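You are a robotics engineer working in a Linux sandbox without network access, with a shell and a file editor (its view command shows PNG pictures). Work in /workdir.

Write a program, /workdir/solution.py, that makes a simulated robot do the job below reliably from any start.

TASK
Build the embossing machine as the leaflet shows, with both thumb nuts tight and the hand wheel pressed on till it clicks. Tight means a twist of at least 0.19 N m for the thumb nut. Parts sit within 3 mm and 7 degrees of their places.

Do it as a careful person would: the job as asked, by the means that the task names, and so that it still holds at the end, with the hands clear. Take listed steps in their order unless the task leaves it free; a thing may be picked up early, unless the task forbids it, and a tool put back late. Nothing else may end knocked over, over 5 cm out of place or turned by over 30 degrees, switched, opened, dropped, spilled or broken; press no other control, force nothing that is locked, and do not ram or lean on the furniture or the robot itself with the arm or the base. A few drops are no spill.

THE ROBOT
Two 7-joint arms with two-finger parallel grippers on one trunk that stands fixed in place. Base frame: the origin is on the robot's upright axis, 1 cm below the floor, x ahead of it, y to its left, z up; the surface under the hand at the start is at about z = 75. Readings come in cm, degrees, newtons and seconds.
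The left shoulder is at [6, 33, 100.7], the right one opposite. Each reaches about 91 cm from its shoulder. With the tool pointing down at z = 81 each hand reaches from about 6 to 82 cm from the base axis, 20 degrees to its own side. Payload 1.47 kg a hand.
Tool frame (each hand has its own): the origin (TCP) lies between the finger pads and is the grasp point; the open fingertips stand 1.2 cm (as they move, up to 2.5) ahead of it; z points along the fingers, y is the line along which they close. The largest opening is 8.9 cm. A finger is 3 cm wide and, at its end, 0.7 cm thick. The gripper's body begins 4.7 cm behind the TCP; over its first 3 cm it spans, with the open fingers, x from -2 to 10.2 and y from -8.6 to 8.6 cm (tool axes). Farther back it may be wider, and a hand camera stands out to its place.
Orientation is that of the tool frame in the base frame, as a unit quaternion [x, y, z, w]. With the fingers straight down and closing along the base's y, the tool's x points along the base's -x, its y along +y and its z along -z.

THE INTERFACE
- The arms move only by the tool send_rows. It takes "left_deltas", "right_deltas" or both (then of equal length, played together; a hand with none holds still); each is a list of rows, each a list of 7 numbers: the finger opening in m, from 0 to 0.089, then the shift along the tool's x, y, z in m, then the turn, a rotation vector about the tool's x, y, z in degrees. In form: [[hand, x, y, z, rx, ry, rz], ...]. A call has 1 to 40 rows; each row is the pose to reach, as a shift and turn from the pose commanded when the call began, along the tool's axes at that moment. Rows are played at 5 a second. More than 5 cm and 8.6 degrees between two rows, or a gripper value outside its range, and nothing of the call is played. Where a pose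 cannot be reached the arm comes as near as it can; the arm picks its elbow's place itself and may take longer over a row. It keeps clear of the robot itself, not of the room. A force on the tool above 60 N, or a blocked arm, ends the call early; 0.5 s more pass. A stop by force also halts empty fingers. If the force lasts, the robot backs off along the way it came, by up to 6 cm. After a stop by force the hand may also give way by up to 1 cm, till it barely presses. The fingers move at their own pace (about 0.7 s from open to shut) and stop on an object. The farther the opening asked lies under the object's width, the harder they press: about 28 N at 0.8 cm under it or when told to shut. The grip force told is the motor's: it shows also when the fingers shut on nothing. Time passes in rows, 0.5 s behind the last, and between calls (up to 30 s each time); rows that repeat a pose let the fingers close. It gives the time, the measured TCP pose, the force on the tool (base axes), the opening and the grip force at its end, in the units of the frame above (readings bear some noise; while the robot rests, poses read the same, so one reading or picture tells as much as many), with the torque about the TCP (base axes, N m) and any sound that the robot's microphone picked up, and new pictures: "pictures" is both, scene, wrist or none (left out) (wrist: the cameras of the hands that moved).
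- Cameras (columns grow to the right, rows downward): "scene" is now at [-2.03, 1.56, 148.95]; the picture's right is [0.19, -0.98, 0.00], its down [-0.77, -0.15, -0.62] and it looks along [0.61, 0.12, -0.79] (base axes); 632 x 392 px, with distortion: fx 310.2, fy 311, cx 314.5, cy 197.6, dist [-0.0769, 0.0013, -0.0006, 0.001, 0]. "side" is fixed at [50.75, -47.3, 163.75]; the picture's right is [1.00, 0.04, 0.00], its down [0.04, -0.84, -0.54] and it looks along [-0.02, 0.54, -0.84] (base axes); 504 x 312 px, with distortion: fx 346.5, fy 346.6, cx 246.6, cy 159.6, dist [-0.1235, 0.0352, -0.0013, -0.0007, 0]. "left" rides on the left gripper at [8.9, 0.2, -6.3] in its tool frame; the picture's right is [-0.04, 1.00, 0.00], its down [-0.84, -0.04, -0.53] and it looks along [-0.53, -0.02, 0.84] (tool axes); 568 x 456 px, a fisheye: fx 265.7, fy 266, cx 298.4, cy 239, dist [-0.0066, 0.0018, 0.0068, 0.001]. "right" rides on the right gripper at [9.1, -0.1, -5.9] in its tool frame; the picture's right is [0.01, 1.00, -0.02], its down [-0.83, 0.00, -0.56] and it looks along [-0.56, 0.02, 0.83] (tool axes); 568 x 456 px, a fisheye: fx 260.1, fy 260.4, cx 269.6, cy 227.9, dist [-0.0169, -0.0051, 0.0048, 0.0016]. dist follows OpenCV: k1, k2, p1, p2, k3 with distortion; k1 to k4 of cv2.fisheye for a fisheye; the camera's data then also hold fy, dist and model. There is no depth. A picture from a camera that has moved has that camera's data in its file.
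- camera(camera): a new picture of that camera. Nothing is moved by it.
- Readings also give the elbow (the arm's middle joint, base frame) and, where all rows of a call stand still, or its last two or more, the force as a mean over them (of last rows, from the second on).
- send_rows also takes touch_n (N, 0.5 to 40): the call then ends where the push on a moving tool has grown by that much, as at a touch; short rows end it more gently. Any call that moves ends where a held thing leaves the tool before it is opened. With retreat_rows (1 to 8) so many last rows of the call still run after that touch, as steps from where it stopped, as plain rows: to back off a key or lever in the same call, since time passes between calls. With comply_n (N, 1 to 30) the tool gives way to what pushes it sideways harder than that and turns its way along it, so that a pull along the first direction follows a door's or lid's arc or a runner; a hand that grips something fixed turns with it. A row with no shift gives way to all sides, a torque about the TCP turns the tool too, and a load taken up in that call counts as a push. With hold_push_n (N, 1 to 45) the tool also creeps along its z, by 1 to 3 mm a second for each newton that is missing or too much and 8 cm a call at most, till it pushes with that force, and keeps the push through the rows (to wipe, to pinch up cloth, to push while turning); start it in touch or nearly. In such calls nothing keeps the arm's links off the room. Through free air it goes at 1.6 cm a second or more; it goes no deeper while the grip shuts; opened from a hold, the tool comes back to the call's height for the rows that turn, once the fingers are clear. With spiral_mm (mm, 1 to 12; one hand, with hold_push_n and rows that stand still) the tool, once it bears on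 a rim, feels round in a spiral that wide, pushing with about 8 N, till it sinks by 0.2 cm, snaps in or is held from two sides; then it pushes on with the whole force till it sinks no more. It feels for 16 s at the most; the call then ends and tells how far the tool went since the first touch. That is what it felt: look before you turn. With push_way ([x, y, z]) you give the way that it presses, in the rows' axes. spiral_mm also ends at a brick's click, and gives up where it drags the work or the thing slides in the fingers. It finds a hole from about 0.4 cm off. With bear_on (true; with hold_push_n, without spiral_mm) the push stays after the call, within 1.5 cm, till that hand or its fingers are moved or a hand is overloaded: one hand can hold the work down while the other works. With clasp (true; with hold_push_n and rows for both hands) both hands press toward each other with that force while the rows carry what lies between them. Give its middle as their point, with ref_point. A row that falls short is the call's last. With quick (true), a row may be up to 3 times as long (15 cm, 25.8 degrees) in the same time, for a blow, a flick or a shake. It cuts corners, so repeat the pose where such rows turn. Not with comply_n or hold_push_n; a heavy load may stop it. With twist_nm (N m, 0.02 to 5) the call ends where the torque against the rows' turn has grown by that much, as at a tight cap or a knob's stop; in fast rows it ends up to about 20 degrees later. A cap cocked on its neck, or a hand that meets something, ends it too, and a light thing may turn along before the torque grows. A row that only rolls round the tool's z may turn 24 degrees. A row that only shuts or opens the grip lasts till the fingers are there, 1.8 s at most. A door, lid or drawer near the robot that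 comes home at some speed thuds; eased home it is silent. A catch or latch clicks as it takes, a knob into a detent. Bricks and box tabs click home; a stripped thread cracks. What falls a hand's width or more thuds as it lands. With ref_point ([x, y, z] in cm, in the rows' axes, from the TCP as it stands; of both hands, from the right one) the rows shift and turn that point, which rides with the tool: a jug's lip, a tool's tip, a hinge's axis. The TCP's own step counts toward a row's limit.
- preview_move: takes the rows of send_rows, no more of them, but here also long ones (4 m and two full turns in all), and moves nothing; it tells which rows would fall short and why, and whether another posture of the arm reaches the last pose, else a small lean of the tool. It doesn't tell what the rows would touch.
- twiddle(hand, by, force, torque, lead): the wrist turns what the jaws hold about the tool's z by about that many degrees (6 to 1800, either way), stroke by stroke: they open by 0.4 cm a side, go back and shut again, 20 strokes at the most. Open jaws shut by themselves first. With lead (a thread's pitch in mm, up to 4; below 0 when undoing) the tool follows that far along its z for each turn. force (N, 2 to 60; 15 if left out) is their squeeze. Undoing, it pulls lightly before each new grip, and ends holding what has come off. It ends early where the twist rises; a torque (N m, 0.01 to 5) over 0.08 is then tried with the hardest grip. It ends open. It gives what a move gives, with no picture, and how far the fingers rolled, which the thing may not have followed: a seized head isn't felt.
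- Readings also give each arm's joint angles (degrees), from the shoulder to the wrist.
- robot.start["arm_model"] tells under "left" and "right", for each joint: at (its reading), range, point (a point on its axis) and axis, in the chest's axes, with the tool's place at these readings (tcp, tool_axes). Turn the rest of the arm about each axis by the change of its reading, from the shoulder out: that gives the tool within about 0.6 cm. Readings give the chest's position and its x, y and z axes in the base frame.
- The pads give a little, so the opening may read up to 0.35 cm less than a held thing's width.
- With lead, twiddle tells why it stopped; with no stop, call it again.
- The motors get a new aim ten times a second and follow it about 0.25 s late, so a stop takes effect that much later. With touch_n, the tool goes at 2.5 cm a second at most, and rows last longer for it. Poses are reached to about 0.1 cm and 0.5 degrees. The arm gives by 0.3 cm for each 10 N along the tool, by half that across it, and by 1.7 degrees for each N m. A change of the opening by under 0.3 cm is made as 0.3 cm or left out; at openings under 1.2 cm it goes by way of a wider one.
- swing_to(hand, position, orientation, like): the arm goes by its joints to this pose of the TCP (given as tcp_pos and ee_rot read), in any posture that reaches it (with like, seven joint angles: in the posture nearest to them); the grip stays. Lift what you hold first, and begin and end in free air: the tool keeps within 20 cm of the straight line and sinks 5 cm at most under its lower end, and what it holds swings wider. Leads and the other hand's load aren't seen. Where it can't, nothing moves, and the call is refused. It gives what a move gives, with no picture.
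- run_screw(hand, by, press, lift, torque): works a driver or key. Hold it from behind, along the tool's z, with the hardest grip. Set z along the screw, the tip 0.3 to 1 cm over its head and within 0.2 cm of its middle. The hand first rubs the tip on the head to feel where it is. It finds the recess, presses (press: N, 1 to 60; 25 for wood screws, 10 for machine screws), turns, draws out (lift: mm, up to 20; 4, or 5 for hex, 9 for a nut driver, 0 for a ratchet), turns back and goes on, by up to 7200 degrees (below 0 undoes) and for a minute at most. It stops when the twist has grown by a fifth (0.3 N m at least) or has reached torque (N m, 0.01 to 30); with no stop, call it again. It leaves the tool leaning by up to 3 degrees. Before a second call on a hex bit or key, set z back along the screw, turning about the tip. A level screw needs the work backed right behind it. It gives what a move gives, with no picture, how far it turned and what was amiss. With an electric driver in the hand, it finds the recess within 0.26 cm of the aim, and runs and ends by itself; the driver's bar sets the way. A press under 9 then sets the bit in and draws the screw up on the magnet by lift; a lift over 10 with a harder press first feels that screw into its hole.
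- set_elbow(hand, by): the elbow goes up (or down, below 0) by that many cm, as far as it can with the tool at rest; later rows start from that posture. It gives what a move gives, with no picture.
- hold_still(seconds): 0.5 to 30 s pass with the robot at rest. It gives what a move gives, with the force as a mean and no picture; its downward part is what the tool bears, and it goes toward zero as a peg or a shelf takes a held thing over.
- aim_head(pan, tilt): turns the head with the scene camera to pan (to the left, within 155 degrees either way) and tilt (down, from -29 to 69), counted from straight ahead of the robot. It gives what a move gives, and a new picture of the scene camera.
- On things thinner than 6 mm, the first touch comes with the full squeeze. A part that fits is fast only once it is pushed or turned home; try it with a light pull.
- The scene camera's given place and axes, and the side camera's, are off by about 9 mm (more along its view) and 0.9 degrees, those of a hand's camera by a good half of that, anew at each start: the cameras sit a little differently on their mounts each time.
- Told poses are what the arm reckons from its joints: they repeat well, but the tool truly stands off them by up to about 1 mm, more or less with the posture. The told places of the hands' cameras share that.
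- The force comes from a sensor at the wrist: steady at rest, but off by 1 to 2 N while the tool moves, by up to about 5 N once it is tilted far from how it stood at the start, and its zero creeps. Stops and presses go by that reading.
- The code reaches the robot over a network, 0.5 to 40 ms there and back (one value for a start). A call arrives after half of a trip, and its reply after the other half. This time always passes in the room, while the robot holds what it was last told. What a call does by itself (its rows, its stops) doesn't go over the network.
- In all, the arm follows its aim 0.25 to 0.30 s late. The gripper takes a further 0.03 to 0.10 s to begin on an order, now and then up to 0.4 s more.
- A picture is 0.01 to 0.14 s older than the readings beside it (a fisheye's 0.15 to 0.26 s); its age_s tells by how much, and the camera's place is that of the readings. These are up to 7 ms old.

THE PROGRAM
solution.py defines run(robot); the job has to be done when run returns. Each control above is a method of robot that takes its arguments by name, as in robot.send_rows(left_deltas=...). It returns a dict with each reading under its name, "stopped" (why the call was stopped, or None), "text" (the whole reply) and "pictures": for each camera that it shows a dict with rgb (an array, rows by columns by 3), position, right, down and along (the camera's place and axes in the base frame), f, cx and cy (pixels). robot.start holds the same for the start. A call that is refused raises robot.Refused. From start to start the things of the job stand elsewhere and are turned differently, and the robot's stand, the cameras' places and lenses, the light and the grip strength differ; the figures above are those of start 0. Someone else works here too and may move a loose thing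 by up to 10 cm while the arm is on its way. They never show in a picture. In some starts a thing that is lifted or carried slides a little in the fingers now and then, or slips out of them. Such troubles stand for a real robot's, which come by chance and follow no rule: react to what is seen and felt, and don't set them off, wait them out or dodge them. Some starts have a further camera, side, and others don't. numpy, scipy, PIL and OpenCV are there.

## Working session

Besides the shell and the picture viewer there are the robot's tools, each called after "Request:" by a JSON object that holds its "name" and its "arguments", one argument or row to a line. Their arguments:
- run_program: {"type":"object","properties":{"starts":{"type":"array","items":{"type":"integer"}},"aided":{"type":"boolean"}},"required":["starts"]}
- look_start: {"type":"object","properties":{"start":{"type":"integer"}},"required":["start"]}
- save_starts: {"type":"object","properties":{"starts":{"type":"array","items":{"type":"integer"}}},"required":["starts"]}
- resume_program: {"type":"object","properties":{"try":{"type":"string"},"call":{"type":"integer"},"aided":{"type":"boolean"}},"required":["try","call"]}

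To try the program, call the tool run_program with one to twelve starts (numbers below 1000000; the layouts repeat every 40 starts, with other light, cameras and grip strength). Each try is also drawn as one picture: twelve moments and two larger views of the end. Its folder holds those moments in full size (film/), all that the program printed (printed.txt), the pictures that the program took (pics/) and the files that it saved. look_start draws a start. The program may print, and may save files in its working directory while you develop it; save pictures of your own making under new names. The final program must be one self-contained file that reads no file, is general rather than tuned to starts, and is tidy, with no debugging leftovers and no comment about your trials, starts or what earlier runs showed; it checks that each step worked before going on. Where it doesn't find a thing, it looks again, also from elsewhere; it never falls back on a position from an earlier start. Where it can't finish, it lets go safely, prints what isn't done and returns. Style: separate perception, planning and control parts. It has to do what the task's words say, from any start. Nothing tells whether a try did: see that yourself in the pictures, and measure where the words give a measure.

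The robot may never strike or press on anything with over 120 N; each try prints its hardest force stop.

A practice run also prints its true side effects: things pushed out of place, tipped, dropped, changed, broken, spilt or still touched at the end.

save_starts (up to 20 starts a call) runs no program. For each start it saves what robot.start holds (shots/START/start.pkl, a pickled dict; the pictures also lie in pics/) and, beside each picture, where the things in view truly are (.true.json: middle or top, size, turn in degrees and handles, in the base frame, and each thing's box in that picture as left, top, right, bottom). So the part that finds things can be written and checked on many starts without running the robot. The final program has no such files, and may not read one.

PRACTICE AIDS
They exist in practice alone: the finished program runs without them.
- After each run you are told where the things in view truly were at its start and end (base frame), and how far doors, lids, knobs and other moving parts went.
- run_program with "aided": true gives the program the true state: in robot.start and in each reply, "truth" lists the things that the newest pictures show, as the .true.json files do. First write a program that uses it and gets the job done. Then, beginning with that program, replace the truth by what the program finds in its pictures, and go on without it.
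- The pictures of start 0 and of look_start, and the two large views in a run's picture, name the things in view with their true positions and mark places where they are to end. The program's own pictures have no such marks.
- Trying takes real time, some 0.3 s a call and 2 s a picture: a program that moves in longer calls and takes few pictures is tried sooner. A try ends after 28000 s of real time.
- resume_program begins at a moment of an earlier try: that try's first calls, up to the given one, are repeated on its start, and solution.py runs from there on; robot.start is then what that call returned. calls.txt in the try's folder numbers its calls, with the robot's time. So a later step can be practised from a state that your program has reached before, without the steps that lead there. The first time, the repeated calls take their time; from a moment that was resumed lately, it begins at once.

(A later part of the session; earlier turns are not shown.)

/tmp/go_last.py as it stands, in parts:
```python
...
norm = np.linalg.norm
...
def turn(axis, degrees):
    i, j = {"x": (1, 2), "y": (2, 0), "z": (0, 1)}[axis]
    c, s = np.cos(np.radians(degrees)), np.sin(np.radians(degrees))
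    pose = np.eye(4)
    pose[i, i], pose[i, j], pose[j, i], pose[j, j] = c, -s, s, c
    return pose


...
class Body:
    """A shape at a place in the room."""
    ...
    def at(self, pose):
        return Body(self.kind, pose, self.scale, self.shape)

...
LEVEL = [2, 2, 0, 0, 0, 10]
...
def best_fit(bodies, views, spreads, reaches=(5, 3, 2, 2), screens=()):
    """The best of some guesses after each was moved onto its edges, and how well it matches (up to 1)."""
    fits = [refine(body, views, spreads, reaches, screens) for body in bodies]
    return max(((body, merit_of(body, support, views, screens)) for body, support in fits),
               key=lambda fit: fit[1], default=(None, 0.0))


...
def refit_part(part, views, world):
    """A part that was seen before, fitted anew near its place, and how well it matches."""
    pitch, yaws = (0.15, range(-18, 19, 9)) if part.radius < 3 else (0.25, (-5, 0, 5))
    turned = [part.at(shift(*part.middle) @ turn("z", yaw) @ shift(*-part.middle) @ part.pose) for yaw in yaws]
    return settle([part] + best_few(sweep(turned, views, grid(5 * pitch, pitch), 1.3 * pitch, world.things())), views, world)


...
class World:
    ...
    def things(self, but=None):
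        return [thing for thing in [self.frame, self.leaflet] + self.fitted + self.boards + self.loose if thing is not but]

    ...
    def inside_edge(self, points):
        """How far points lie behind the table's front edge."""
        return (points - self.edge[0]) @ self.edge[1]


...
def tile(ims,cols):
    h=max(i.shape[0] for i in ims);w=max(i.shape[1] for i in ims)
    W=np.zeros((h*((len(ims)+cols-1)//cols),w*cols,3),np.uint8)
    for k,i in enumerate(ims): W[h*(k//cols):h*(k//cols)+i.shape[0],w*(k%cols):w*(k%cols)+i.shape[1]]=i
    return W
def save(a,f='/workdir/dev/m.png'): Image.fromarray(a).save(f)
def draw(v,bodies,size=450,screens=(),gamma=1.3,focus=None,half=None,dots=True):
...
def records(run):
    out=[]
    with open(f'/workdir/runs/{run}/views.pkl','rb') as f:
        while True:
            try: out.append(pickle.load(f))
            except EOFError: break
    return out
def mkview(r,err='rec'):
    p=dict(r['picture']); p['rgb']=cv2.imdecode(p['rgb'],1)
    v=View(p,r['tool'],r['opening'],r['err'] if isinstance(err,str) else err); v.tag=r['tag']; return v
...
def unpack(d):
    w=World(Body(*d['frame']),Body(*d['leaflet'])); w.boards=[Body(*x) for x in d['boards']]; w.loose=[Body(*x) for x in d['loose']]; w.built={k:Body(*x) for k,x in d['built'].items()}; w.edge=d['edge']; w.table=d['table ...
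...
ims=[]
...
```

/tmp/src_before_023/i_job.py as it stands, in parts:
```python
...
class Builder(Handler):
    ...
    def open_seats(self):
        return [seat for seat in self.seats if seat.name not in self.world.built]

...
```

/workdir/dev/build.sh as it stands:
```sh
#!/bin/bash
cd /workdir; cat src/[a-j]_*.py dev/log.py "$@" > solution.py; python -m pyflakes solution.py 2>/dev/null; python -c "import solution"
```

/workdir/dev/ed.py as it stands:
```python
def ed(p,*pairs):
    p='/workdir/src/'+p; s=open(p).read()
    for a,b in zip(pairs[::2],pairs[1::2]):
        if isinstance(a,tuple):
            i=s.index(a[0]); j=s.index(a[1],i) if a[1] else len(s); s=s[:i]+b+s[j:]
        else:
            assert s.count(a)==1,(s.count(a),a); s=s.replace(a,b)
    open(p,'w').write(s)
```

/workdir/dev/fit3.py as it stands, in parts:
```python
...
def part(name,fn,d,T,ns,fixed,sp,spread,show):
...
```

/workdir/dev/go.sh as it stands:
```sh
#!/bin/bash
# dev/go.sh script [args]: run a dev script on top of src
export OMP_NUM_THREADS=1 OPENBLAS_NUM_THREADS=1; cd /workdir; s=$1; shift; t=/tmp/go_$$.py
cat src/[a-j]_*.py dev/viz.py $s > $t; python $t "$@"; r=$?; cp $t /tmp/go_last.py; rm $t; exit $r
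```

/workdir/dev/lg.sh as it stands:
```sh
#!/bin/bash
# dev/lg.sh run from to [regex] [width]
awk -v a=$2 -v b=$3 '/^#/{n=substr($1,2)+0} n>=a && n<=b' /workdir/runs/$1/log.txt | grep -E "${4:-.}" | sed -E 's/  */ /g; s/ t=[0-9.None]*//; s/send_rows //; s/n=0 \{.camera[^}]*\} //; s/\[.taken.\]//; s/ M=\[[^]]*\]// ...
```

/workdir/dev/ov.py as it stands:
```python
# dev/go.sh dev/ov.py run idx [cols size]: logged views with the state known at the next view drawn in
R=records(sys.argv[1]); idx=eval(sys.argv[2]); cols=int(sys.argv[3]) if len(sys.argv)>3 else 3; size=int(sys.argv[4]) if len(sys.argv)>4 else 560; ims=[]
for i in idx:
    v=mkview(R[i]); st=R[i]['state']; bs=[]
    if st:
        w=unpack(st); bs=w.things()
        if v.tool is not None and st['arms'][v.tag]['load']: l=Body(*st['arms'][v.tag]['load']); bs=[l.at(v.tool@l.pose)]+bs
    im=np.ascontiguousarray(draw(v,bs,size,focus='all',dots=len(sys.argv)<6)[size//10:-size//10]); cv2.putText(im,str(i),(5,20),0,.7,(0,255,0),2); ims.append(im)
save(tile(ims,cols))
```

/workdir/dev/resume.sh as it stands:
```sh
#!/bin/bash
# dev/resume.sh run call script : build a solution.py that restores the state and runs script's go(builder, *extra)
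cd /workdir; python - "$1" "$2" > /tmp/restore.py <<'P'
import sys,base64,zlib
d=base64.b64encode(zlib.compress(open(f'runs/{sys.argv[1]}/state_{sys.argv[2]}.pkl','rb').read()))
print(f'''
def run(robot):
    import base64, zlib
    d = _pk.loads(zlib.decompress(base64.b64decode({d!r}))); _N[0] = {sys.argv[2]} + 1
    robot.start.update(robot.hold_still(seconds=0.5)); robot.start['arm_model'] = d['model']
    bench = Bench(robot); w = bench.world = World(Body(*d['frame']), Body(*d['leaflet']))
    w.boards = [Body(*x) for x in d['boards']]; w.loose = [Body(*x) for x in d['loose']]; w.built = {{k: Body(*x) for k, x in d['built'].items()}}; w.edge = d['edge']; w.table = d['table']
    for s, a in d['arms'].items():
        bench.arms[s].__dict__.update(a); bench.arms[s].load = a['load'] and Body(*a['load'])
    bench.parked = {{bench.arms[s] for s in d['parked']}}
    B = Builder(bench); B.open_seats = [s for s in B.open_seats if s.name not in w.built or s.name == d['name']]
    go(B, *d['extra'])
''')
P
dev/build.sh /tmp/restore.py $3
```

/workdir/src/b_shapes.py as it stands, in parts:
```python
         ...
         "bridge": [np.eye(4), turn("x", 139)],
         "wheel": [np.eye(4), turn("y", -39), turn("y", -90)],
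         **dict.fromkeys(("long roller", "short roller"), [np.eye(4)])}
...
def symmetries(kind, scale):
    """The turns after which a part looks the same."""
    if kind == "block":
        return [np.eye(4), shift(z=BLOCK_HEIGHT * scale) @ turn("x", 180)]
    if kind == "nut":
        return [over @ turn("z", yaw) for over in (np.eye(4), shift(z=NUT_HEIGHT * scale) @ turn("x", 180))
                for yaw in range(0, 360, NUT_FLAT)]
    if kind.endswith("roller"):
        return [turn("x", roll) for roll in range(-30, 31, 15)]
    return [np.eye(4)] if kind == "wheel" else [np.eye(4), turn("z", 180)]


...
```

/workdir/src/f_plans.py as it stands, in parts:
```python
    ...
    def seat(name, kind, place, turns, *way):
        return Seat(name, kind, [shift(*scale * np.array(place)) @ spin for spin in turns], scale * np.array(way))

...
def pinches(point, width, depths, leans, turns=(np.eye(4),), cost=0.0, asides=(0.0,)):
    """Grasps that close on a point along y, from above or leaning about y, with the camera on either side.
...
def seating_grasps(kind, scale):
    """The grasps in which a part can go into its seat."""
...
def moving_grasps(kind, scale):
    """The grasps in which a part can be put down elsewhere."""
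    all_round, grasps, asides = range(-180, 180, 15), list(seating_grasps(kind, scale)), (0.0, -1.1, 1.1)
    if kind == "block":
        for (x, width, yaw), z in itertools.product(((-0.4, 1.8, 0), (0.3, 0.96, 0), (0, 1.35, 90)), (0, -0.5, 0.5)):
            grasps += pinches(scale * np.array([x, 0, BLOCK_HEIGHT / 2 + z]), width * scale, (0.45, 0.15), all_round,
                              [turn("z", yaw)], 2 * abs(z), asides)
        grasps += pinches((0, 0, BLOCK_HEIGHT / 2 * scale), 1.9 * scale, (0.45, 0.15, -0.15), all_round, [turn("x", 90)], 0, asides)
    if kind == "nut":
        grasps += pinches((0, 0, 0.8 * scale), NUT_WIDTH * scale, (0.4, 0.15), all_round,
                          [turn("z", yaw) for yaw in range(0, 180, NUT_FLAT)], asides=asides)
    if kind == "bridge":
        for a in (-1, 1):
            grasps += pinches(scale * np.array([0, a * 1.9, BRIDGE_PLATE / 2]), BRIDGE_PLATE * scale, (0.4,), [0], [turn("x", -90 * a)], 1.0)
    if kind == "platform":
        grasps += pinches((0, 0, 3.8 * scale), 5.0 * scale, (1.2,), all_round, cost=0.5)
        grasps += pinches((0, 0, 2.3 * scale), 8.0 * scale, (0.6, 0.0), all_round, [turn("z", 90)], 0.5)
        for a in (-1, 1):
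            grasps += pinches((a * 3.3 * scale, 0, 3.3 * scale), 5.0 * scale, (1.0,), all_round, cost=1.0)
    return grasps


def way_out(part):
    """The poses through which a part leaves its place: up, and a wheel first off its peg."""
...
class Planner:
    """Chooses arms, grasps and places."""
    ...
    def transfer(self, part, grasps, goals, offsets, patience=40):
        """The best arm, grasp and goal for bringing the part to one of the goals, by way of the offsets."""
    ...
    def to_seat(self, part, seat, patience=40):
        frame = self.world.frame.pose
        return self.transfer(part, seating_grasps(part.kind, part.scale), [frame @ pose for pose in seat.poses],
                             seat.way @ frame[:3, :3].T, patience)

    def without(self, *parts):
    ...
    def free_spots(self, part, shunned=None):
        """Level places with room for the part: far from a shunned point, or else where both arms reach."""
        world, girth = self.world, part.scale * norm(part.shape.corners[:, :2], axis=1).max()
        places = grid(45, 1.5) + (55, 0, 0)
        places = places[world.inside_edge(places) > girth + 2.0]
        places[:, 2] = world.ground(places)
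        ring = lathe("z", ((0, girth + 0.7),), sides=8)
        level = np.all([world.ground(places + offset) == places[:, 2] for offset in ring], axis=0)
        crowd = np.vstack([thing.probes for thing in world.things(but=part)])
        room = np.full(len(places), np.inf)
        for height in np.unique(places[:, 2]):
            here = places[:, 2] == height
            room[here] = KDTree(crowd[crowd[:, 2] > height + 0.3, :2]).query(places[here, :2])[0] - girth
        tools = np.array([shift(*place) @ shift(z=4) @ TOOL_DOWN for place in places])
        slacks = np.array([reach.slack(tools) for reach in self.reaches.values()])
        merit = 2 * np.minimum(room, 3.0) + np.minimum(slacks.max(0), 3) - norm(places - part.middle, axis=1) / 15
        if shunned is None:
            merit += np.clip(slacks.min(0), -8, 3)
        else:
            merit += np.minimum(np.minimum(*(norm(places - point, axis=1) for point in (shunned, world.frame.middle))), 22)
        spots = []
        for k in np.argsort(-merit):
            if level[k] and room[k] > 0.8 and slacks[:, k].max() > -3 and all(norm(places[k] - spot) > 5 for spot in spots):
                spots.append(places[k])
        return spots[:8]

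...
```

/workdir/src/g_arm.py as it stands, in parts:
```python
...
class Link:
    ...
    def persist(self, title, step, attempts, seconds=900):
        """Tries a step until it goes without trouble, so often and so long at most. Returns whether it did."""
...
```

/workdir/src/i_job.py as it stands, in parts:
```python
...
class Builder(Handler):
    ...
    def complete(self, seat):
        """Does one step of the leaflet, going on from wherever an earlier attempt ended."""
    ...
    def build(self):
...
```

```bash
cd /workdir && grep -n "===== hand wheel" runs/027_start0/log.txt | head -3;  awk '/===== hand wheel/{f=1} f' runs/027_start0/log.txt | grep -E '^>>' | sed -E 's/ +/ /g; s/true-est/e/' | cut -c1-150 | head -70
```

```text
860:>> ===== hand wheel call 658 cpu 80
887:>> ===== hand wheel hover call 677 cpu 83
889:>> ===== hand wheel call 677 cpu 83
>> ===== hand wheel call 658 cpu 80
>> tight way 1.37 1.62 3.0
>> sight wheel 0.68 0.71 [ 0.27 0.16 0.15 -0.16 5.66 1.07] e [ 0.17 -0. -0.11] yaw 8.6 tilt 98
>> sight wheel 0.55 0.42 [ 0. 0.02 0. -0.02 0. 0.15] e [ 0.18 -0.02 -0.11] yaw 8.5 tilt 98
>> load 0.68 [-0.07 0.02 -0.07 -0. -2.63 0.01] e [ 0.07 -0.03 0.07] yaw 13.6 tilt 87
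>> frame 0.73 [-0.28 -0.02 0. 0. 0. -0. ] e [ 0.36 -0.02 -0.05] yaw -0.1 tilt 0
>> load 0.76 [-0.05 0. -0.02 -0. 0. 0.01] e [ 0.07 -0. 0.04] yaw -27.9 tilt 89
>> frame 0.59 [-0.07 0.06 -0. 0. 0. -0.17] e [ 0.43 -0.08 -0.05] yaw 0.1 tilt 0
>> ===== hand wheel hover call 677 cpu 83
>> TROUBLE the right arm does not reach
>> ===== hand wheel call 677 cpu 83
>> tight way 0.71 0.75 1.88
>> load 0.79 [ 0.05 0.01 -0.02 -0. 0. 0.01] e [ 0.01 -0.01 0.09] yaw 2.1 tilt 50
>> frame 0.64 [ 0.32 -0.07 -0. 0. 0. 0.35] e [ 0.11 -0.01 -0.05] yaw -0.3 tilt 0
>> sits 0.09 [ 0.1 -0.03 0.05] [0.03 0.79 0.97] e [ 5.85 0.05 -2.46] yaw -37.3 tilt 50
>> sight wheel 0.78 0.74 [-0.2 -0.35 -0.19 6.95 -0.93 -4.01] e [ 0.02 -0.02 0.18] yaw 17.2 tilt 50
>> sight wheel 0.77 0.78 [-0. 0.02 0. -0.15 -0.03 -0.17] e [ 0.03 -0. 0.18] yaw 17.5 tilt 50
>> load 0.72 [0.03 0.01 0.1 0. 0. 0. ] e [0.1 0.02 0.05] yaw 4.7 tilt 90
>> frame 0.48 [ 0.12 0.05 -0. 0. 0. -1.06] e [-0.01 -0.06 -0.05] yaw 0.8 tilt 0
>> load 0.77 [ 0. -0.01 0. 0. -0. -0. ] e [ 0.13 -0.04 0.03] yaw -7.3 tilt 90
>> frame 0.66 [-0.33 0.06 -0. 0. 0. -0.45] e [ 0.32 -0.12 -0.05] yaw 1.2 tilt 0
>> load 0.74 [ 0. 0.02 -0.01 -0. 0.01 0. ] e [ 0.08 -0.01 0.05] yaw -7.8 tilt 90
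>> frame 0.57 [ 0. 0.03 -0. 0. 0. -0.18] e [ 0.32 -0.15 -0.04] yaw 1.4 tilt 0
>> ===== hand wheel hover call 705 cpu 88
>> TROUBLE the right arm does not reach
>> ===== hand wheel call 705 cpu 88
>> load 0.76 [ 0.04 -0.02 0.02 0. 0. -0. ] e [0.01 0. 0.06] yaw 2.2 tilt 51
>> frame 0.6 [ 0.23 -0.16 -0. 0. 0. 1.72] e [ 0.09 0.01 -0.04] yaw -0.3 tilt 0
>> sits 0.11 [ 0.11 -0. 0.02] [-0.11 1.05 2.6 ] e [ 5.83 0.06 -2.45] yaw -38.3 tilt 50
>> sight wheel 0.76 0.73 [-0.18 -0.24 -0.16 6.68 -0.95 -4.93] e [0.11 0.04 0.15] yaw 17.6 tilt 50
>> sight wheel 0.76 0.77 [ 0. 0.01 -0. -0.08 -0.02 -0.09] e [0.12 0.04 0.15] yaw 17.7 tilt 50
>> load 0.68 [ 0.09 0. 0.18 -0. -0. -0. ] e [ 0.16 -0.01 0.07] yaw -3.3 tilt 90
>> frame 0.45 [ 0.06 0.03 -0. 0. 0. -1.11] e [ 0.03 -0.02 -0.04] yaw 0.8 tilt 0
>> load 0.67 [ 0.03 0.01 -0.01 -0. 0. 0. ] e [0.12 0.03 0.1 ] yaw -3.4 tilt 90
>> frame 0.62 [-0.26 0.08 -0. 0. 0. -0.24] e [ 0.29 -0.11 -0.04] yaw 1.0 tilt 0
>> load 0.65 [-0. -0. 0.01 -0. -0. -0. ] e [ 0.15 -0.02 0.04] yaw -1.8 tilt 90
>> frame 0.62 [-0.05 0.02 -0. 0. 0. -0.19] e [ 0.34 -0.12 -0.04] yaw 1.2 tilt 0
>> ===== hand wheel hover call 733 cpu 92
>> TROUBLE the right arm does not reach
>> ===== hand wheel call 733 cpu 93
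>> load 0.68 [-0. -0.01 0.01 0. 0. -0. ] e [0.01 0.07 0.15] yaw 11.3 tilt 51
>> frame 0.67 [ 0.23 -0.13 -0. 0. 0. 1.55] e [ 0.11 0.01 -0.03] yaw -0.3 tilt 0
>> sits 0.11 [-0.04 0.01 -0.02] [ 0.23 -1.1 1.13] e [ 5.09 -0.59 -2.44] yaw 36.7 tilt 50
>> sight wheel 0.79 0.75 [-0.2 0.64 -0.14 -1.73 -1.44 10.54] e [-0.01 0.03 0.15] yaw -17.5 tilt 50
>> sight wheel 0.74 0.68 [ 0.03 -0.01 0.03 -0.57 0.05 0.22] e [-0.01 0.03 0.11] yaw -17.8 tilt 50
>> load 0.9 [ 0.01 0.01 -0.1 -0. -0.01 -0.03] e [0.17 0.01 0.09] yaw 0.5 tilt 90
>> frame 0.66 [-0.11 -0.02 0. 0. 0. -0.09] e [ 0.22 0.03 -0.04] yaw -0.2 tilt 0
>> load 0.8 [ 0.04 -0.01 0.03 0. 0.03 -0.01] e [ 0.11 -0.01 0.09] yaw -17.2 tilt 90
>> frame 0.0 [0. 0. 0. 0. 0. 0.] e [ 0.22 0.03 -0.04] yaw -0.2 tilt 0
>> frame wide 0.62 [-0.29 0.32 -0. 0. 0. 2.84] e [ 0.03 -0.04 -0.03] yaw -0.1 tilt 0
>> load 0.75 [-0.02 0.01 -0.05 0. -4.19 -0.02] e [ 0.08 -0.05 0.17] yaw 19.2 tilt 87
>> frame 0.64 [-0.03 -0.05 -0. 0. 0. -0.08] e [ 0.06 0.01 -0.03] yaw 0.0 tilt 0
>> load 0.79 [ 0. -0. 0. 0. 0. -0.02] e [ 0.14 -0. 0.13] yaw -1.0 tilt 90
>> frame 0.9 [-0.02 -0.01 0. 0. 0. -0.01] e [ 0.08 0.02 -0.03] yaw 0.0 tilt 0
>> ===== hand wheel hover call 767 cpu 102
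>> TROUBLE the right arm does not reach
>> ===== hand wheel call 767 cpu 102
>> load 0.69 [ 0.04 0. 0.06 0. 0. -0.02] e [ 0.06 -0.05 0.06] yaw 1.8 tilt 51
>> frame 0.61 [ 0. -0.04 -0. 0. 0. 0.13] e [ 0.07 0.06 -0.03] yaw -0.1 tilt 0
>> sits 0.15 [ 0.03 -0.03 0.11] [-0.04 0.48 2.53] e [ 5.34 -1.96 -2.44] yaw 14.9 tilt 50
>> sight wheel 0.39 0.48 [-0.27 0.83 0.25 -4.24 -6.3 9.7 ] e [-0.2 -0.13 -0.12] yaw -36.8 tilt 50
>> sight wheel 0.74 0.81 [ -0.07 0.31 -0.2 -11.33 1.32 8.28] e [ 0.07 -0. 0.12] yaw 43.6 tilt 50
>> TROUBLE the fingers met something on their way to the wheel
>> ===== hand wheel call 790 cpu 105
>> tight way 0.18 -0.26 2.29
>> frame 0.77 [ 0.03 0.06 0. 0. 0. -0.07] e [ 0.04 -0.01 -0.03] yaw -0.0 tilt 0
>> sits 0.06 [0.01 0.03 0.01] [ 0.07 -0.08 0.17] e [ 5.32 -2. -2.44] yaw 15.0 tilt 50
>> sight wheel 0.77 0.72 [ 0. -0.01 -0.01 -0.37 0.23 -0.38] e [ 0.06 -0.01 0.12] yaw 44.1 tilt 50
>> TROUBLE there is no way to take the hand wheel to its place
>> ===== hand wheel call 801 cpu 110
```

```bash
cd /workdir && dev/go.sh dev/ov.py 027_start7 "[154,157,159,160]" 2 640 nodots; awk '/===== hand wheel/{f=1} f' runs/027_start29/log.txt | grep -E '^>>' | sed -E 's/ +/ /g; s/true-est/e/' | cut -c1-150 | head -12; grep -l "wheel is not where" runs/*/printed.txt; grep -h "is not where" runs/02[4-7]*/printed.txt | sed 's/.*: //' | sort | uniq -c;  grep -h "left the tool\|slipped" runs/02[4-7]*/printed.txt | sed 's/:.*//' | sort | uniq -c
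```

```text
>> ===== hand wheel call 517 cpu 68
>> tight way 1.02 1.42 3.0
>> sight wheel 0.2 0.37 [ 0.5 1.06 -0.79 0.69 4.37 -9.99] e [ 0.52 0.05 -0.07] yaw 40.5 tilt 58
>> TROUBLE the wheel is not where it was
>> ===== hand wheel call 522 cpu 70
>> found wheel [(0.47, 37, [59.7, -14.0, 76.4])]
>> sight wheel 0.6 0.53 [ 0.01 -0.03 -0.02 0.2 -0.1 0.29] e [ 0.08 -0. 0.11] yaw 19.3 tilt 58
>> sight wheel 0.59 0.6 [ 0.01 -0.01 -0.01 0.09 -0.05 0.14] e [0.06 0. 0.11] yaw 19.1 tilt 58
>> load 0.62 [ 0. 0.01 -0.03 -0. 0. 0. ] e [ 0.08 -0.01 0.01] yaw -1.3 tilt 90
>> frame 0.64 [-0.32 0.17 0. 0. 0. -0.29] e [ 0.34 -0.11 -0.08] yaw 0.8 tilt 0
>> load 0.61 [ 0.04 0.02 -0.01 -0. -0. 0. ] e [ 0.04 -0.05 0.01] yaw -0.4 tilt 90
>> frame 0.57 [ 0.3 0.04 0.01 0. 0. -0.61] e [ 0.04 -0.15 -0.09] yaw 1.4 tilt 0
runs/027_start29/printed.txt
runs/027_start7/printed.txt
     18 the block is not where it was
      2 the bridge is not where it was
      2 the long roller is not where it was
      6 the nut is not where it was
      6 the platform is not where it was
      2 the wheel is not where it was
      1 front feed platform
      1 lower bearing block at the gear end
      2 lower bearing block at the wheel end
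      3 rear feed platform
      2 top bridge
      2 upper bearing block at the gear end
      4 upper bearing block at the wheel end
```

View /workdir/dev/m.png

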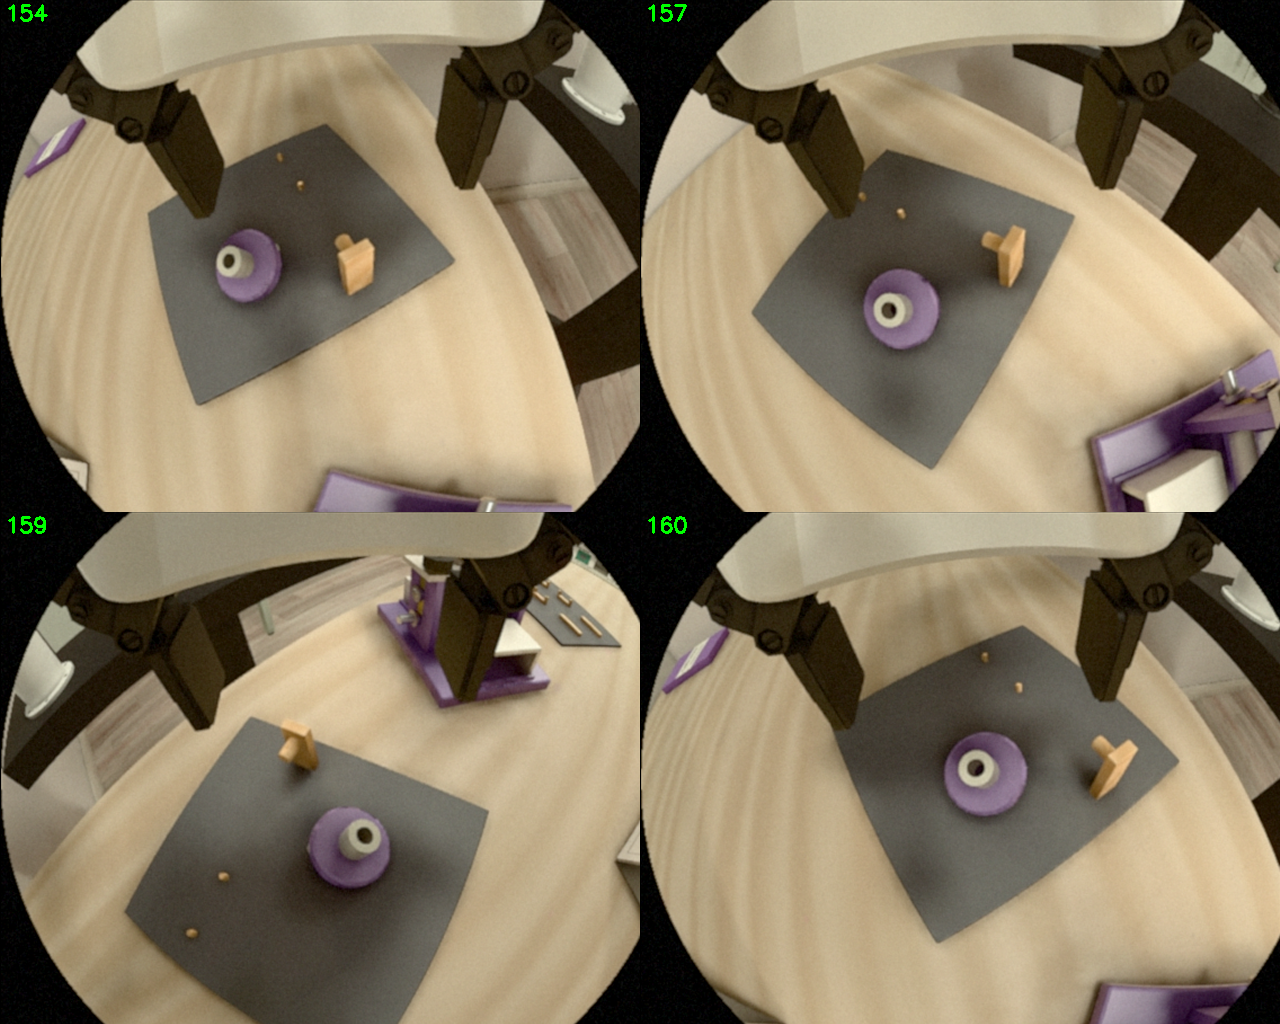

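```bash
cd /workdir && PYTHONPATH=dev python - <<'E'
from ed import ed
ed('b_shapes.py','turn("y", -39), turn("y", -90)],','turn("y", -39), turn("y", -90), turn("y", 113)],',
'''    return [np.eye(4)] if kind == "wheel" else [np.eye(4), turn("z", 180)]''',
'''    return [turn("x", roll) for roll in range(0, 360, 30)] if kind == "wheel" else [np.eye(4), turn("z", 180)]''')
ed('f_plans.py','''            grasps += pinches((a * 3.3 * scale, 0, 3.3 * scale), 5.0 * scale, (1.0,), all_round, cost=1.0)
''','''            grasps += pinches((a * 3.3 * scale, 0, 3.3 * scale), 5.0 * scale, (1.0,), all_round, cost=1.0)
    if kind == "wheel":
        grasps += pinches((0.1 * scale, 0, 0), 5.2 * scale, (1.0, 0.5), all_round,
                          [turn("x", roll) for roll in range(0, 180, 30)], asides=(0.0, -0.8, 0.8))
''',
'''        frame = self.world.frame.pose
        return self.transfer(part, seating_grasps(part.kind, part.scale), [frame @ pose for pose in seat.poses],
                             seat.way @ frame[:3, :3].T, patience)
''','''        """The best transfer into the seat. The wheel goes on from the right, while the left hand backs its shaft."""
        frame, planner = self.world.frame.pose, Planner(self.world, {"right": self.reaches["right"]}) if part.kind == "wheel" else self
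        return planner.transfer(part, seating_grasps(part.kind, part.scale), [frame @ pose for pose in seat.poses],
                                seat.way @ frame[:3, :3].T, patience)
''',
'''        merit = 2 * np.minimum(room, 3.0) + np.minimum(slacks.max(0), 3) - norm(places - part.middle, axis=1) / 15
''','''        merit = 2 * np.minimum(room, 3.0) + np.minimum(slacks.max(0), 3) - norm(places - part.middle, axis=1) / 15
        merit += np.minimum(world.inside_edge(places), 10) * (1.5 if part.kind == "wheel" else 0.2)
''')
E
cat dev/p3.py; time dev/go.sh dev/p3.py wheel 0 1 2 3 4 5
```

```text
# planning for tipped parts at random spots
rng=np.random.default_rng(1); kinds=sys.argv[1].split(',')
for n in sys.argv[2:]:
  for kind in kinds:
    for ri,rest in enumerate(RESTS[kind]+([turn('y',90)] if kind=='wheel' else [])):
        if not ri: continue
        w=unpack(pickle.load(open(f'dev/worlds/{n}.pkl','rb'))); P=Planner(w,reaches_of(int(n))); seats=leaflet_seats(w.scale); t0=time.time()
        g=P.station(seats[:9],seats[9:])
        if g is not None: w.frame=w.frame.at(g)
        for seat in seats:
            p=[p for p in w.loose if p.kind==seat.kind][0]; w.loose.remove(p)
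            if seat.kind==kind: break
            w.built[seat.name]=p.at(seat.poses[0])
        spots=P.free_spots(p); p=p.at(set_on(p,spots[rng.integers(len(spots))],turn('z',rng.uniform(0,360))@rest)); w.loose.append(p); s=f'{n} {kind} rest{ri}'
        for k in range(4):
            t=P.to_seat(p,seat)
            if t: break
            r=P.can_take(p) and P.to_better_place(p,seat)
            if not r: s+=' can_take' if P.can_take(p) else ' cannot take'; break
            m,goal=r; w.loose.remove(p); q=laid_flat(p.at(goal),p.at(goal).probes[:,2].min()); w.loose.append(q)
            s+=f' [w{m.grasp.width:.1f} c{m.grasp.cost:.1f} lean {tilt(p.pose@m.grasp.hold):.0f}>{tilt(goal@m.grasp.hold):.0f} fall {gap(goal,q.pose)[1]:.0f} up {q.pose[2,:3].round(1)}]'; p=q
        print(s,'OK' if t else 'FAIL',f'{time.time()-t0:.0f}s',flush=True)
0 wheel rest1 OK 1s
0 wheel rest2 OK 1s
0 wheel rest3 [w5.2 c1.4 lean 37>39 fall 180 up [ 0. -0.  1.]] OK 23s
0 wheel rest4 [w5.2 c0.0 lean 60>39 fall 61 up [ 0. -0.  1.]] OK 25s
1 wheel rest1 OK 1s
1 wheel rest2 [w4.9 c1.4 lean 45>23 fall 120 up [ 0.6 -0.   0.8]] OK 1s
1 wheel rest3 [w4.9 c1.4 lean 37>54 fall 180 up [ 0.6 -0.   0.8]] [w4.9 c1.0 lean 23>6 fall 30 up [0.6 0.  0.8]] OK 5s
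1 wheel rest4 [w4.9 c1.0 lean 60>39 fall 61 up [ 0. -0.  1.]] [w4.9 c0.0 lean 0>39 fall 0 up [0.6 0.  0.8]] OK 21s
2 wheel rest1 OK 1s
2 wheel rest2 [w5.3 c0.0 lean 30>21 fall 120 up [ 0.6 -0.   0.8]] OK 2s
2 wheel rest3 [w5.3 c1.0 lean 52>39 fall 180 up [0.6 0.  0.8]] OK 10s
2 wheel rest4 [w5.3 c0.0 lean 60>39 fall 61 up [ 0. -0.  1.]] OK 23s
3 wheel rest1 OK 1s
3 wheel rest2 [w5.7 c0.0 lean 30>21 fall 60 up [ 0.6 -0.   0.8]] OK 1s
3 wheel rest3 [w5.7 c1.4 lean 41>39 fall 150 up [0. 0. 1.]] [w5.7 c0.0 lean 10>29 fall 0 up [0.6 0.  0.8]] OK 15s
3 wheel rest4 [w5.7 c0.0 lean 60>39 fall 180 up [0. 0. 1.]] [w5.7 c0.0 lean 10>29 fall 0 up [0.6 0.  0.8]] OK 34s
4 wheel rest1 OK 1s
4 wheel rest2 [w5.4 c0.0 lean 30>21 fall 120 up [ 0.6 -0.   0.8]] OK 2s
4 wheel rest3 [w5.4 c1.0 lean 52>39 fall 180 up [0.6 0.  0.8]] OK 9s
4 wheel rest4 [w5.4 c0.0 lean 60>39 fall 180 up [ 0. -0.  1.]] [w5.4 c0.0 lean 0>39 fall 0 up [0.6 0.  0.8]] OK 34s
5 wheel rest1 OK 1s
5 wheel rest2 [w4.9 c0.0 lean 30>21 fall 30 up [0.6 0.  0.8]] OK 2s
5 wheel rest3 [w4.9 c1.4 lean 27>54 fall 150 up [0. 0. 1.]] OK 10s
5 wheel rest4 [w4.9 c0.0 lean 60>39 fall 120 up [0. 0. 1.]] OK 19s
real	4m0.158s
user	3m48.133s
sys	0m10.899s
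```

```bash
cd /workdir && cat > /tmp/rest.py <<'E'
def go(B, *extra):
    B.build()
    print('open', [s.name for s in B.open_seats])
E
cat > /tmp/one.py <<'E'
def go(B, *extra):
    print(B.bench.link.persist(B.open_seats[0].name, lambda: B.complete(B.open_seats[0]), 6))
E
dev/resume.sh 027_start7 810 /tmp/rest.py; for r in 027_start24 027_start28; do grep -E '^>> (lower|slide on|TROUBLE|=====|load|frame)' runs/$r/log.txt | grep -B4 -A22 -m1 'lower (0.12, 0.12' | sed -E 's/ +/ /g; s/true-est/e/' | cut -c1-130 | head -3; done; dev/lg.sh 027_start24 560 760 '>>' 130
```

```text
>> lower (0, 0.24) [0.03 0.13 0.73]
>> lower (0, -0.24) [0.01 0.03 0.73]
>> lower (0, 0, 1.5) [0.05 0.06 1.15]
>> lower (0.12, 0) [ 0.23 -0.07 4.33]
>> lower (-0.12, 0) [ 0.05 -0.06 4.34]
>> lower (0, 0.12) [0.18 0.03 4.59]
>> load 0.47 [ 0.02 0.01 0.02 -0. -0.01 0.01] e [-0.06 0.06 -0.46] yaw -0.4 tilt 1
>> frame 0.53 [-0.05 0.15 0.01 0. 0. 0.51] e [ 0.01 -0.1 0.05] yaw -0.9 tilt 0
>> ===== front feed platform hover call 561 cpu 93
>> lower (0, 0) [0.01 0.12 0.72]
>> lower (0, 0.12) [0.02 0.1 0.74]
>> lower (0, -0.12) [0.03 0.05 0.71]
>> lower (0.12, 0) [0.04 0. 0.71]
>> lower (-0.12, 0) [-0.09 -0.11 1.15]
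>> lower (0, 0.24) [0.03 0.13 0.73]
>> lower (0, -0.24) [0.01 0.03 0.73]
>> lower (0, 0, 1.5) [0.05 0.06 1.15]
>> lower (0, 0, -1.5) [-0.08 0.01 1.23]
>> lower (0.12, 0.12) [0.03 0.16 1.05]
>> lower (0.12, -0.12) [ 0.01 -0.14 1.26]
>> lower (-0.12, 0.12) [-0.22 0.15 1.5 ]
>> lower (-0.12, -0.12) [-0.1 -0.05 1.25]
>> lower (0, 0.12, 1.5) [-0. 0.07 1.24]
>> lower (0, 0.12, -1.5) [-0.03 0.13 1.05]
>> lower (0, -0.12, 1.5) [-0.01 -0.1 1.26]
>> lower (0, -0.12, -1.5) [-0.04 -0.15 1.24]
>> lower (0.12, 0.24) [0.01 0.19 1.04]
>> lower (0.12, -0.24) [ 0.02 -0.26 1.22]
>> lower (-0.12, 0.24) [-0.22 0.3 1.55]
>> lower (-0.12, -0.24) [-0.06 -0.25 1.24]
>> load 0.28 [ 0. -0. -0.01 0.01 -0.01 0. ] e [-0.05 0.04 -0.66] yaw 0.1 tilt 4
>> frame 0.55 [-0.06 0.07 0. 0. 0. 0.41] e [ 0.06 -0.09 0.05] yaw -1.1 tilt 0
>> load 0.4 [-0. 0. 0.01 0.01 -0.01 0.01] e [-0.06 0.03 -0.67] yaw 0.2 tilt 4
>> frame 0.54 [-0.03 0.06 0.01 0. 0. 0.16] e [ 0.05 -0.11 0.05] yaw -1.1 tilt 0
>> ===== front feed platform hover call 629 cpu 95
>> lower (0, 0) [-0.05 0.1 1.01]
>> lower (0, 0.12) [-0.03 0.13 1.03]
>> lower (0, -0.12) [-0.05 -0.09 1.21]
>> lower (0.12, 0) [0.03 0.05 1.16]
>> lower (-0.12, 0) [-0.06 -0.23 1.35]
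>> lower (0, 0.24) [-0.02 0.15 1.03]
>> lower (0, -0.24) [-0.05 -0.2 1.2 ]
>> lower (0, 0, 1.5) [0.01 0.02 1.2 ]
>> lower (0, 0, -1.5) [-0.02 0.07 1. ]
>> lower (0.12, 0.12) [0.03 0.15 0.98]
>> lower (0.12, -0.12) [ 0.03 -0.23 1.19]
>> lower (-0.12, 0.12) [-0.06 0.15 1. ]
>> lower (-0.12, -0.12) [-0.19 -0.12 1.51]
>> lower (0, 0.12, 1.5) [0.03 0.05 1.15]
>> lower (0, 0.12, -1.5) [0.01 0.15 1. ]
>> lower (0, -0.12, 1.5) [ 0.01 -0.08 1.17]
>> lower (0, -0.12, -1.5) [-0.03 -0.05 1.16]
>> lower (0.12, 0.24) [0.05 0.18 1.01]
>> lower (0.12, -0.24) [ 0.03 -0.3 1.16]
>> lower (-0.12, 0.24) [-0.16 0.23 1.52]
>> lower (-0.12, -0.24) [-0.06 -0.19 1.19]
>> TROUBLE the front feed platform does not go in
>> ===== front feed platform call 692 cpu 95
>> tight way 1.04 0.98 1.04
>> load 0.32 [ 0. -0. 0. -0.01 -0.02 0.01] e [-0. 0.01 -0.63] yaw -0.1 tilt 4
>> tight way 1.43 1.66 2.54
>> frame 0.79 [ 0. -0.05 -0.01 0. 0. -0.7 ] e [ 0.02 -0.01 0.06] yaw -0.2 tilt 0
>> sits 0.0 [ 0.03 0.02 -0.03] [-1.21 -1.34 0.68] e [-0. 11.21 0.21] yaw -0.2 tilt 0
>> sight platform 0.75 0.71 [ 0.05 0.07 0. 0. -0. 0.16] e [ 0. -0.02 0.16] yaw -0.2 tilt 0
>> tight way 1.48 3.0 1.75
>> sight platform 0.46 0.0 [ 0. 0. 0. -0. 0. -0.] e [-2.13 8.83 0.16] yaw 2.8 tilt 0
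>> TROUBLE the platform is not where it was
>> ===== front feed platform call 707 cpu 101
>> tight way 1.54 1.75 2.54
>> frame 0.77 [ 0.03 -0.02 -0.02 0. 0. 0.01] e [-0.01 0.01 0.08] yaw -0.2 tilt 0
>> sits 0.0 [-0.06 0.02 -0.26] [-0.5 1.19 0.35] e [-0.03 11.22 0.22] yaw -0.2 tilt 0
>> found platform [(0.44, 0, [77.1, -9.0, 75.5])]
>> sight platform 0.7 0.75 [ 0.02 -0.03 0. 0. 0. 0.13] e [ 0.02 -0.06 0.16] yaw -0.0 tilt 0
>> sight platform 0.66 0.71 [-0.01 0.02 0. 0. 0. 0.2 ] e [ 0.03 -0.04 0.16] yaw -0.2 tilt 0
>> load 0.77 [ 0.1 0. 0.03 -0. 0.01 -0.01] e [ 0.03 -0.03 0.04] yaw -0.1 tilt 0
>> sight platform 0.8 0.79 [-0.02 0.02 0. -0. -0. 0.28] e [ 0.07 -0. 0.16] yaw -0.3 tilt 0
>> sight platform 0.71 0.58 [-0.01 -0. 0. 0. 0. -0.14] e [ 0.06 -0. 0.16] yaw -0.2 tilt 0
>> tight way 0.78 1.07 1.3
>> load 0.64 [-0.02 -0.04 -0.05 0.4 0.02 -0.01] e [-0.03 0.08 0.1 ] yaw -0.4 tilt 0
>> frame 0.57 [-0.03 -0.01 -0. 0. 0. 0.48] e [0.01 0.02 0.08] yaw -0.7 tilt 0
>> load 0.77 [-0. 0.04 0.06 0.56 -0.02 0. ] e [-0.04 0.06 0.04] yaw -0.4 tilt 0
>> frame 0.48 [ 0.03 -0.03 0.01 0. 0. -0.17] e [-0.03 0.05 0.08] yaw -0.3 tilt 0
>> ===== front feed platform hover call 753 cpu 117
>> lower (0, 0) [-0.05 0.08 0.21]
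>> frame 0.38 [ 0.02 -0.02 -0.01 0. 0. -0.35] e [-0.04 0.05 0.09] yaw 0.1 tilt 0
>> sits 0.86 [0.04 0.06 0.16] [ 0.58 -0.07 0.22] e [0.02 0.11 0.23] yaw 0.1 tilt 0
>> ===== hand wheel call 758 cpu 118
>> tight way 1.17 1.68 3.0
```

Request:
{"name": "resume_program", "arguments": {
  "try": "027_start7",
  "call": 810,
  "aided": true
}}

```text
start 7: the program ran to its end; ended at 1916 s after 95 calls; force stops 0; side effects: the hand isn't clear of emb lower; picture: runs/030_start7/film.png
truly, at the start (base frame, cm): long roller middle [50.3, 41.3, 75.6], turned -30.0 degrees; short roller middle [56.1, 38.8, 75.6], turned -30.0 degrees; top bridge middle [58.1, 30.0, 75.1], turned 55.0 degrees; bearing block middle [48.8, -6.1, 74.0], turned -21.0 degrees; bearing block middle [58.6, -7.9, 74.5], turned 78.0 degrees; bearing block middle [52.9, -22.1, 74.5], turned -88.0 degrees; bearing block middle [58.0, -15.8, 74.5], turned 96.0 degrees; feed platform middle [62.8, -11.1, 75.5], turned -56.0 degrees; feed platform middle [69.1, -23.4, 75.2], turned 64.0 degrees; thumb nut middle [60.5, -21.6, 74.3], turned -18.0 degrees; thumb nut middle [56.7, -25.5, 74.3], turned 58.0 degrees; hand wheel middle [53.1, -12.1, 76.7], turned 109.0 degrees; embosser frame middle [54.4, 13.7, 78.6], turned -118.0 degrees; roller board middle [56.9, 38.0, 74.1], turned -120.0 degrees; fittings board middle [58.0, -16.0, 75.5], turned -71.0 degrees
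truly, at the end (base frame, cm): long roller middle [52.3, 11.5, 77.4], turned -28.0 degrees; short roller middle [52.6, 12.1, 80.2], turned -28.0 degrees; top bridge middle [52.5, 11.8, 83.8], turned -118.0 degrees; bearing block middle [54.9, 16.2, 78.8], turned 62.0 degrees; bearing block middle [50.3, 7.7, 81.6], turned -117.0 degrees; bearing block middle [54.9, 16.2, 81.6], turned 62.0 degrees; bearing block middle [50.3, 7.7, 78.8], turned -118.0 degrees; feed platform middle [48.0, 14.3, 76.6], turned -118.0 degrees; feed platform middle [57.1, 9.5, 76.6], turned 62.0 degrees; thumb nut middle [53.6, 17.2, 83.9], turned -165.0 degrees; thumb nut middle [51.5, 6.6, 83.9], turned 28.0 degrees; hand wheel middle [48.6, 4.6, 77.4], turned -28.0 degrees; embosser frame middle [52.5, 11.9, 78.6], turned -118.0 degrees; roller board middle [56.8, 38.0, 74.1], turned -120.0 degrees; fittings board middle [58.3, -16.0, 75.5], turned -70.0 degrees; embosser leaflet middle [91.5, 20.1, 86.3], turned -104.0 degrees
hand wheel: the wheel is not where it was
hand wheel: the wheel is not where it was
open []
```

```bash
cd /workdir && grep -E '^>> ' runs/027_start28/log.txt | grep -B16 -A34 -m1 'lower (0.12, 0.12' | sed -E 's/ +/ /g; s/true-est/e/' | cut -c1-130 | grep -v 'lower (-*0.[12][24], -*0.[12]' ; dev/lg.sh 027_start24 540 560 '>>|camera' 130; cat dev/errs.py
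```

```text
>> lower (0, 0) [-0.07 0.02 0.03]
>> frame 0.73 [ 0.15 -0. 0.01 0. 0. 0.21] e [-0.11 0.07 0. ] yaw -0.1 tilt 0
>> sits 0.64 [-0.1 -0.04 -0.05] [-0.04 0.79 0.05] e [-0.22 0.06 -0.03] yaw -0.1 tilt 90
>> ===== lower bearing block at the gear end call 74 cpu 56
>> sight block 0.45 0.22 [-0.07 0.13 0. 0. 0. -1.87] e [-0.1 0.09 0.1 ] yaw 1.2 tilt 0
>> sight block 0.38 0.57 [ 0.03 -0.03 0. 0. 0. 10.19] e [-0.08 0.06 0.1 ] yaw -9.0 tilt 0
>> load 0.49 [ 0. 0. 0. 0. -0. 0.] e [0.06 0.11 0.12] yaw -9.1 tilt 1
>> frame 0.74 [-0.06 0.02 -0.02 0. 0. -0.07] e [-0.06 0.05 0.02] yaw -0.0 tilt 0
>> load 0.42 [ 0. 0. 0. 0. -0. 0.] e [0.08 0.06 0.12] yaw -9.1 tilt 0
>> frame 0.74 [ 0.01 0. -0. 0. 0. 0.09] e [-0.07 0.05 0.03] yaw -0.1 tilt 0
>> ===== lower bearing block at the gear end hover call 91 cpu 59
>> lower (0, 0) [ 0.12 -0.06 4.35]
>> lower (0.12, 0) [ 0.23 -0.07 4.33]
>> lower (-0.12, 0) [ 0.05 -0.06 4.34]
>> lower (0, 0.12) [0.18 0.03 4.59]
>> lower (0, -0.12) [ 0.2 -0.09 4.32]
>> lower (0.24, 0) [ 0.41 -0.09 3.89]
>> lower (-0.24, 0) [-0.42 0.16 4.05]
>> lower (0, 0.24) [-0.04 0.11 4.41]
>> lower (0, -0.24) [ 0.16 -0.24 0.72]
>> load 0.46 [ 0. 0. 0. 0. -0. 0.] e [0.07 0.02 0.09] yaw -6.2 tilt 1
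>> frame 0.74 [-0.79 -0.18 0. 0. 0. -1.23] e [0.01 0.05 0.03] yaw 0.1 tilt 0
>> load 0.53 [ 0. 0. 0. 0. -0. 0.] e [-0. 0.09 0.06] yaw -5.9 tilt 1
>> frame 0.74 [ 0.04 -0.02 0. 0. 0. 0.03] e [-0.03 0.07 0.02] yaw 0.1 tilt 0
>> ===== lower bearing block at the gear end hover call 159 cpu 60
>> lower (0, 0) [ 0.03 -0.04 4.29]
>> lower (0.12, 0) [ 0.14 -0.07 3.9 ]
>> lower (-0.12, 0) [-0.35 0.2 4.7 ]
>> lower (0, 0.12) [-0.09 0.06 -0.04]
>> frame 0.66 [-0.17 0.03 0.04 0. 0. -0.59] e [ 0.04 0.04 -0.02] yaw -0.3 tilt 0
>> sits 0.48 [ 0.07 0.07 -0.02] [-0.38 0.63 1.19] e [ 0.15 -0.01 0.01] yaw 2.7 tilt 0
>> ===== lower bearing block at the wheel end call 173 cpu 60
>> sight block 0.49 0.58 [ 0.03 -0.01 0. 0. 0. -0.05] e [-0.02 0.02 0.11] yaw -2.7 tilt 0
>> sight block 0.47 0.63 [-0.02 0. 0. 0. 0. 1.04] e [-0. 0.03 0.11] yaw -3.8 tilt 0
>> load 0.61 [0. 0. 0. 0. 0. 0.] e [0.01 0.05 0.08] yaw -0.1 tilt 0
>> sight block 0.65 0.69 [-0.02 0.05 0. -0. -0. 0.68] e [ 0.04 -0. 0.1 ] yaw -0.8 tilt 0
>> sight block 0.6 0.5 [ 0. -0.01 0. -0. -0. 0.89] e [ 0.03 -0.01 0.1 ] yaw -1.6 tilt 0
>> load 0.38 [0. 0. 0. 0. 0. 0.] e [-0.08 -0.03 0.08] yaw -1.4 tilt 0
>> frame 0.75 [ 0.08 0.01 -0.02 0. 0. 0.08] e [-0.05 0.03 -0. ] yaw -0.4 tilt 0
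>> lower (0, 0) [-0.04 -0.03 0.2 ]
#543 camera right view 103 
>> frame 0.42 [ 0. -0.04 -0.01 0. 0. 0.26] e [-0.02 0.07 0.07] yaw -0.5 tilt 0
>> sits 0.8 [0. 0.02 0.14] [ 0.55 -0.17 -0.55] e [-0.01 -0. 0.21] yaw -0.5 tilt 0
>> ===== front feed platform call 543 cpu 90
#545 camera right view 104 
#548 camera right view 105 
>> sight platform 0.5 0.58 [-0.13 0.17 0.11 1.8 0.28 0.23] e [-0.05 -0.07 0.21] yaw 0.0 tilt 0
#551 camera right view 106 
>> sight platform 0.58 0.78 [-0.02 0.06 0.05 2.07 0.42 0.26] e [-0.04 -0.08 0.15] yaw -0.3 tilt 0
>> tight way 0.95 2.37 1.3
#558 camera right view 107 
>> load 0.43 [ 0. -0.01 0.12 0.91 0. -0. ] e [-0.01 0.09 -0.47] yaw -0.3 tilt 0
>> frame 0.56 [ 0.04 0.02 0.02 0. 0. -0.37] e [-0.06 0.04 0.05] yaw -0.2 tilt 0
#560 camera right view 108 
>> load 0.47 [ 0.02 0.01 0.02 -0. -0.01 0.01] e [-0.06 0.06 -0.46] yaw -0.4 tilt 1
>> frame 0.53 [-0.05 0.15 0.01 0. 0. 0.51] e [ 0.01 -0.1 0.05] yaw -0.9 tilt 0
import re,sys,numpy as np,glob
np.set_printoptions(precision=2,suppress=True,sign=' ',floatmode='fixed')
v=lambda s:np.array(s.split(),float)
for run in sys.argv[2:]:
    L=[l[3:].strip() for l in open(f'/workdir/runs/{run}/log.txt') if l.startswith('>>')]; tot=np.zeros(6); out=None
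    for l in L+['===== end']:
        b=re.findall(r'\[([^\]]*)\]',l)
        if l.startswith('sight') and len(b)>1: S=v(b[1]); tot=np.zeros(6)
        if l.startswith('load'): tot+=v(b[0]); Lo=v(b[1]) if len(b)>1 else np.full(3,9.); ls=l.split()[1]; ly=l.split('yaw')[-1].split()[0][:5]
        if l.startswith('frame') and len(b)>1: F=v(b[1]); fs=l.split()[1]; fy=l.split('yaw')[-1].split()[0]
        if l.startswith('=====') and out:
            if re.search(sys.argv[1],out): print(out.replace(' 0.',' .').replace('-0.','-.'),'n',n,last)
            out=None
        if 'hover' in l: out=f"{run[9:]} {l[6:].split(' hover')[0][:14]:14} pick{S[:2]} slid{tot[:3]} {ls} load{Lo} {ly} F{F[:2]} {fy} {fs}"; n=0; last=''
        if l.startswith(('lower','slide on')): n+=1; last=l[l.index('('):l.index(')')+1]
```

```bash
cd /workdir && dev/lg.sh 027_start28 74 91 'camera' 130; cat > /tmp/v.py <<'E'
R=records('027_start28'); ims=[]
idx=eval(sys.argv[1])
w=unpack(R[idx[2]]['state']); a=R[idx[3]]['state']['arms']['right']['load']
V=[mkview(R[i]) for i in idx]
p=min(w.loose,key=lambda p:norm(p.middle-V[2].tool[:3,3])); w.loose.remove(p)
q,m=refit_part(p,V[:3],w)
for v in V[:3]: ims.append(draw(v,[p,q],400,half=None))
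ims.append(draw(V[2],[p],400,dots=False))
l=Body(*a)
for v in V[3:]: ims.append(draw(v,[l.at(v.tool@l.pose)],400,half=35))
for b in (p,q): print([round(best_fit([b],[v],LEVEL,(2,),w.things())[1],2) for v in V[:3]], best_fit([b],V[:3],LEVEL,(3,2,2),w.things())[1])
save(tile(ims,3))
E
dev/go.sh /tmp/v.py "[22,23,24,25,26]"
```

```text
#74 camera left view 21 
#77 camera right view 22 
#79 camera right view 23 
#82 camera right view 24 
#88 camera right view 25 
#90 camera right view 26 
[np.float64(0.6), np.float64(0.22), np.float64(0.44)] 0.3441467477311457
[np.float64(0.46), np.float64(0.45), np.float64(0.57)] 0.3670123656046208
```

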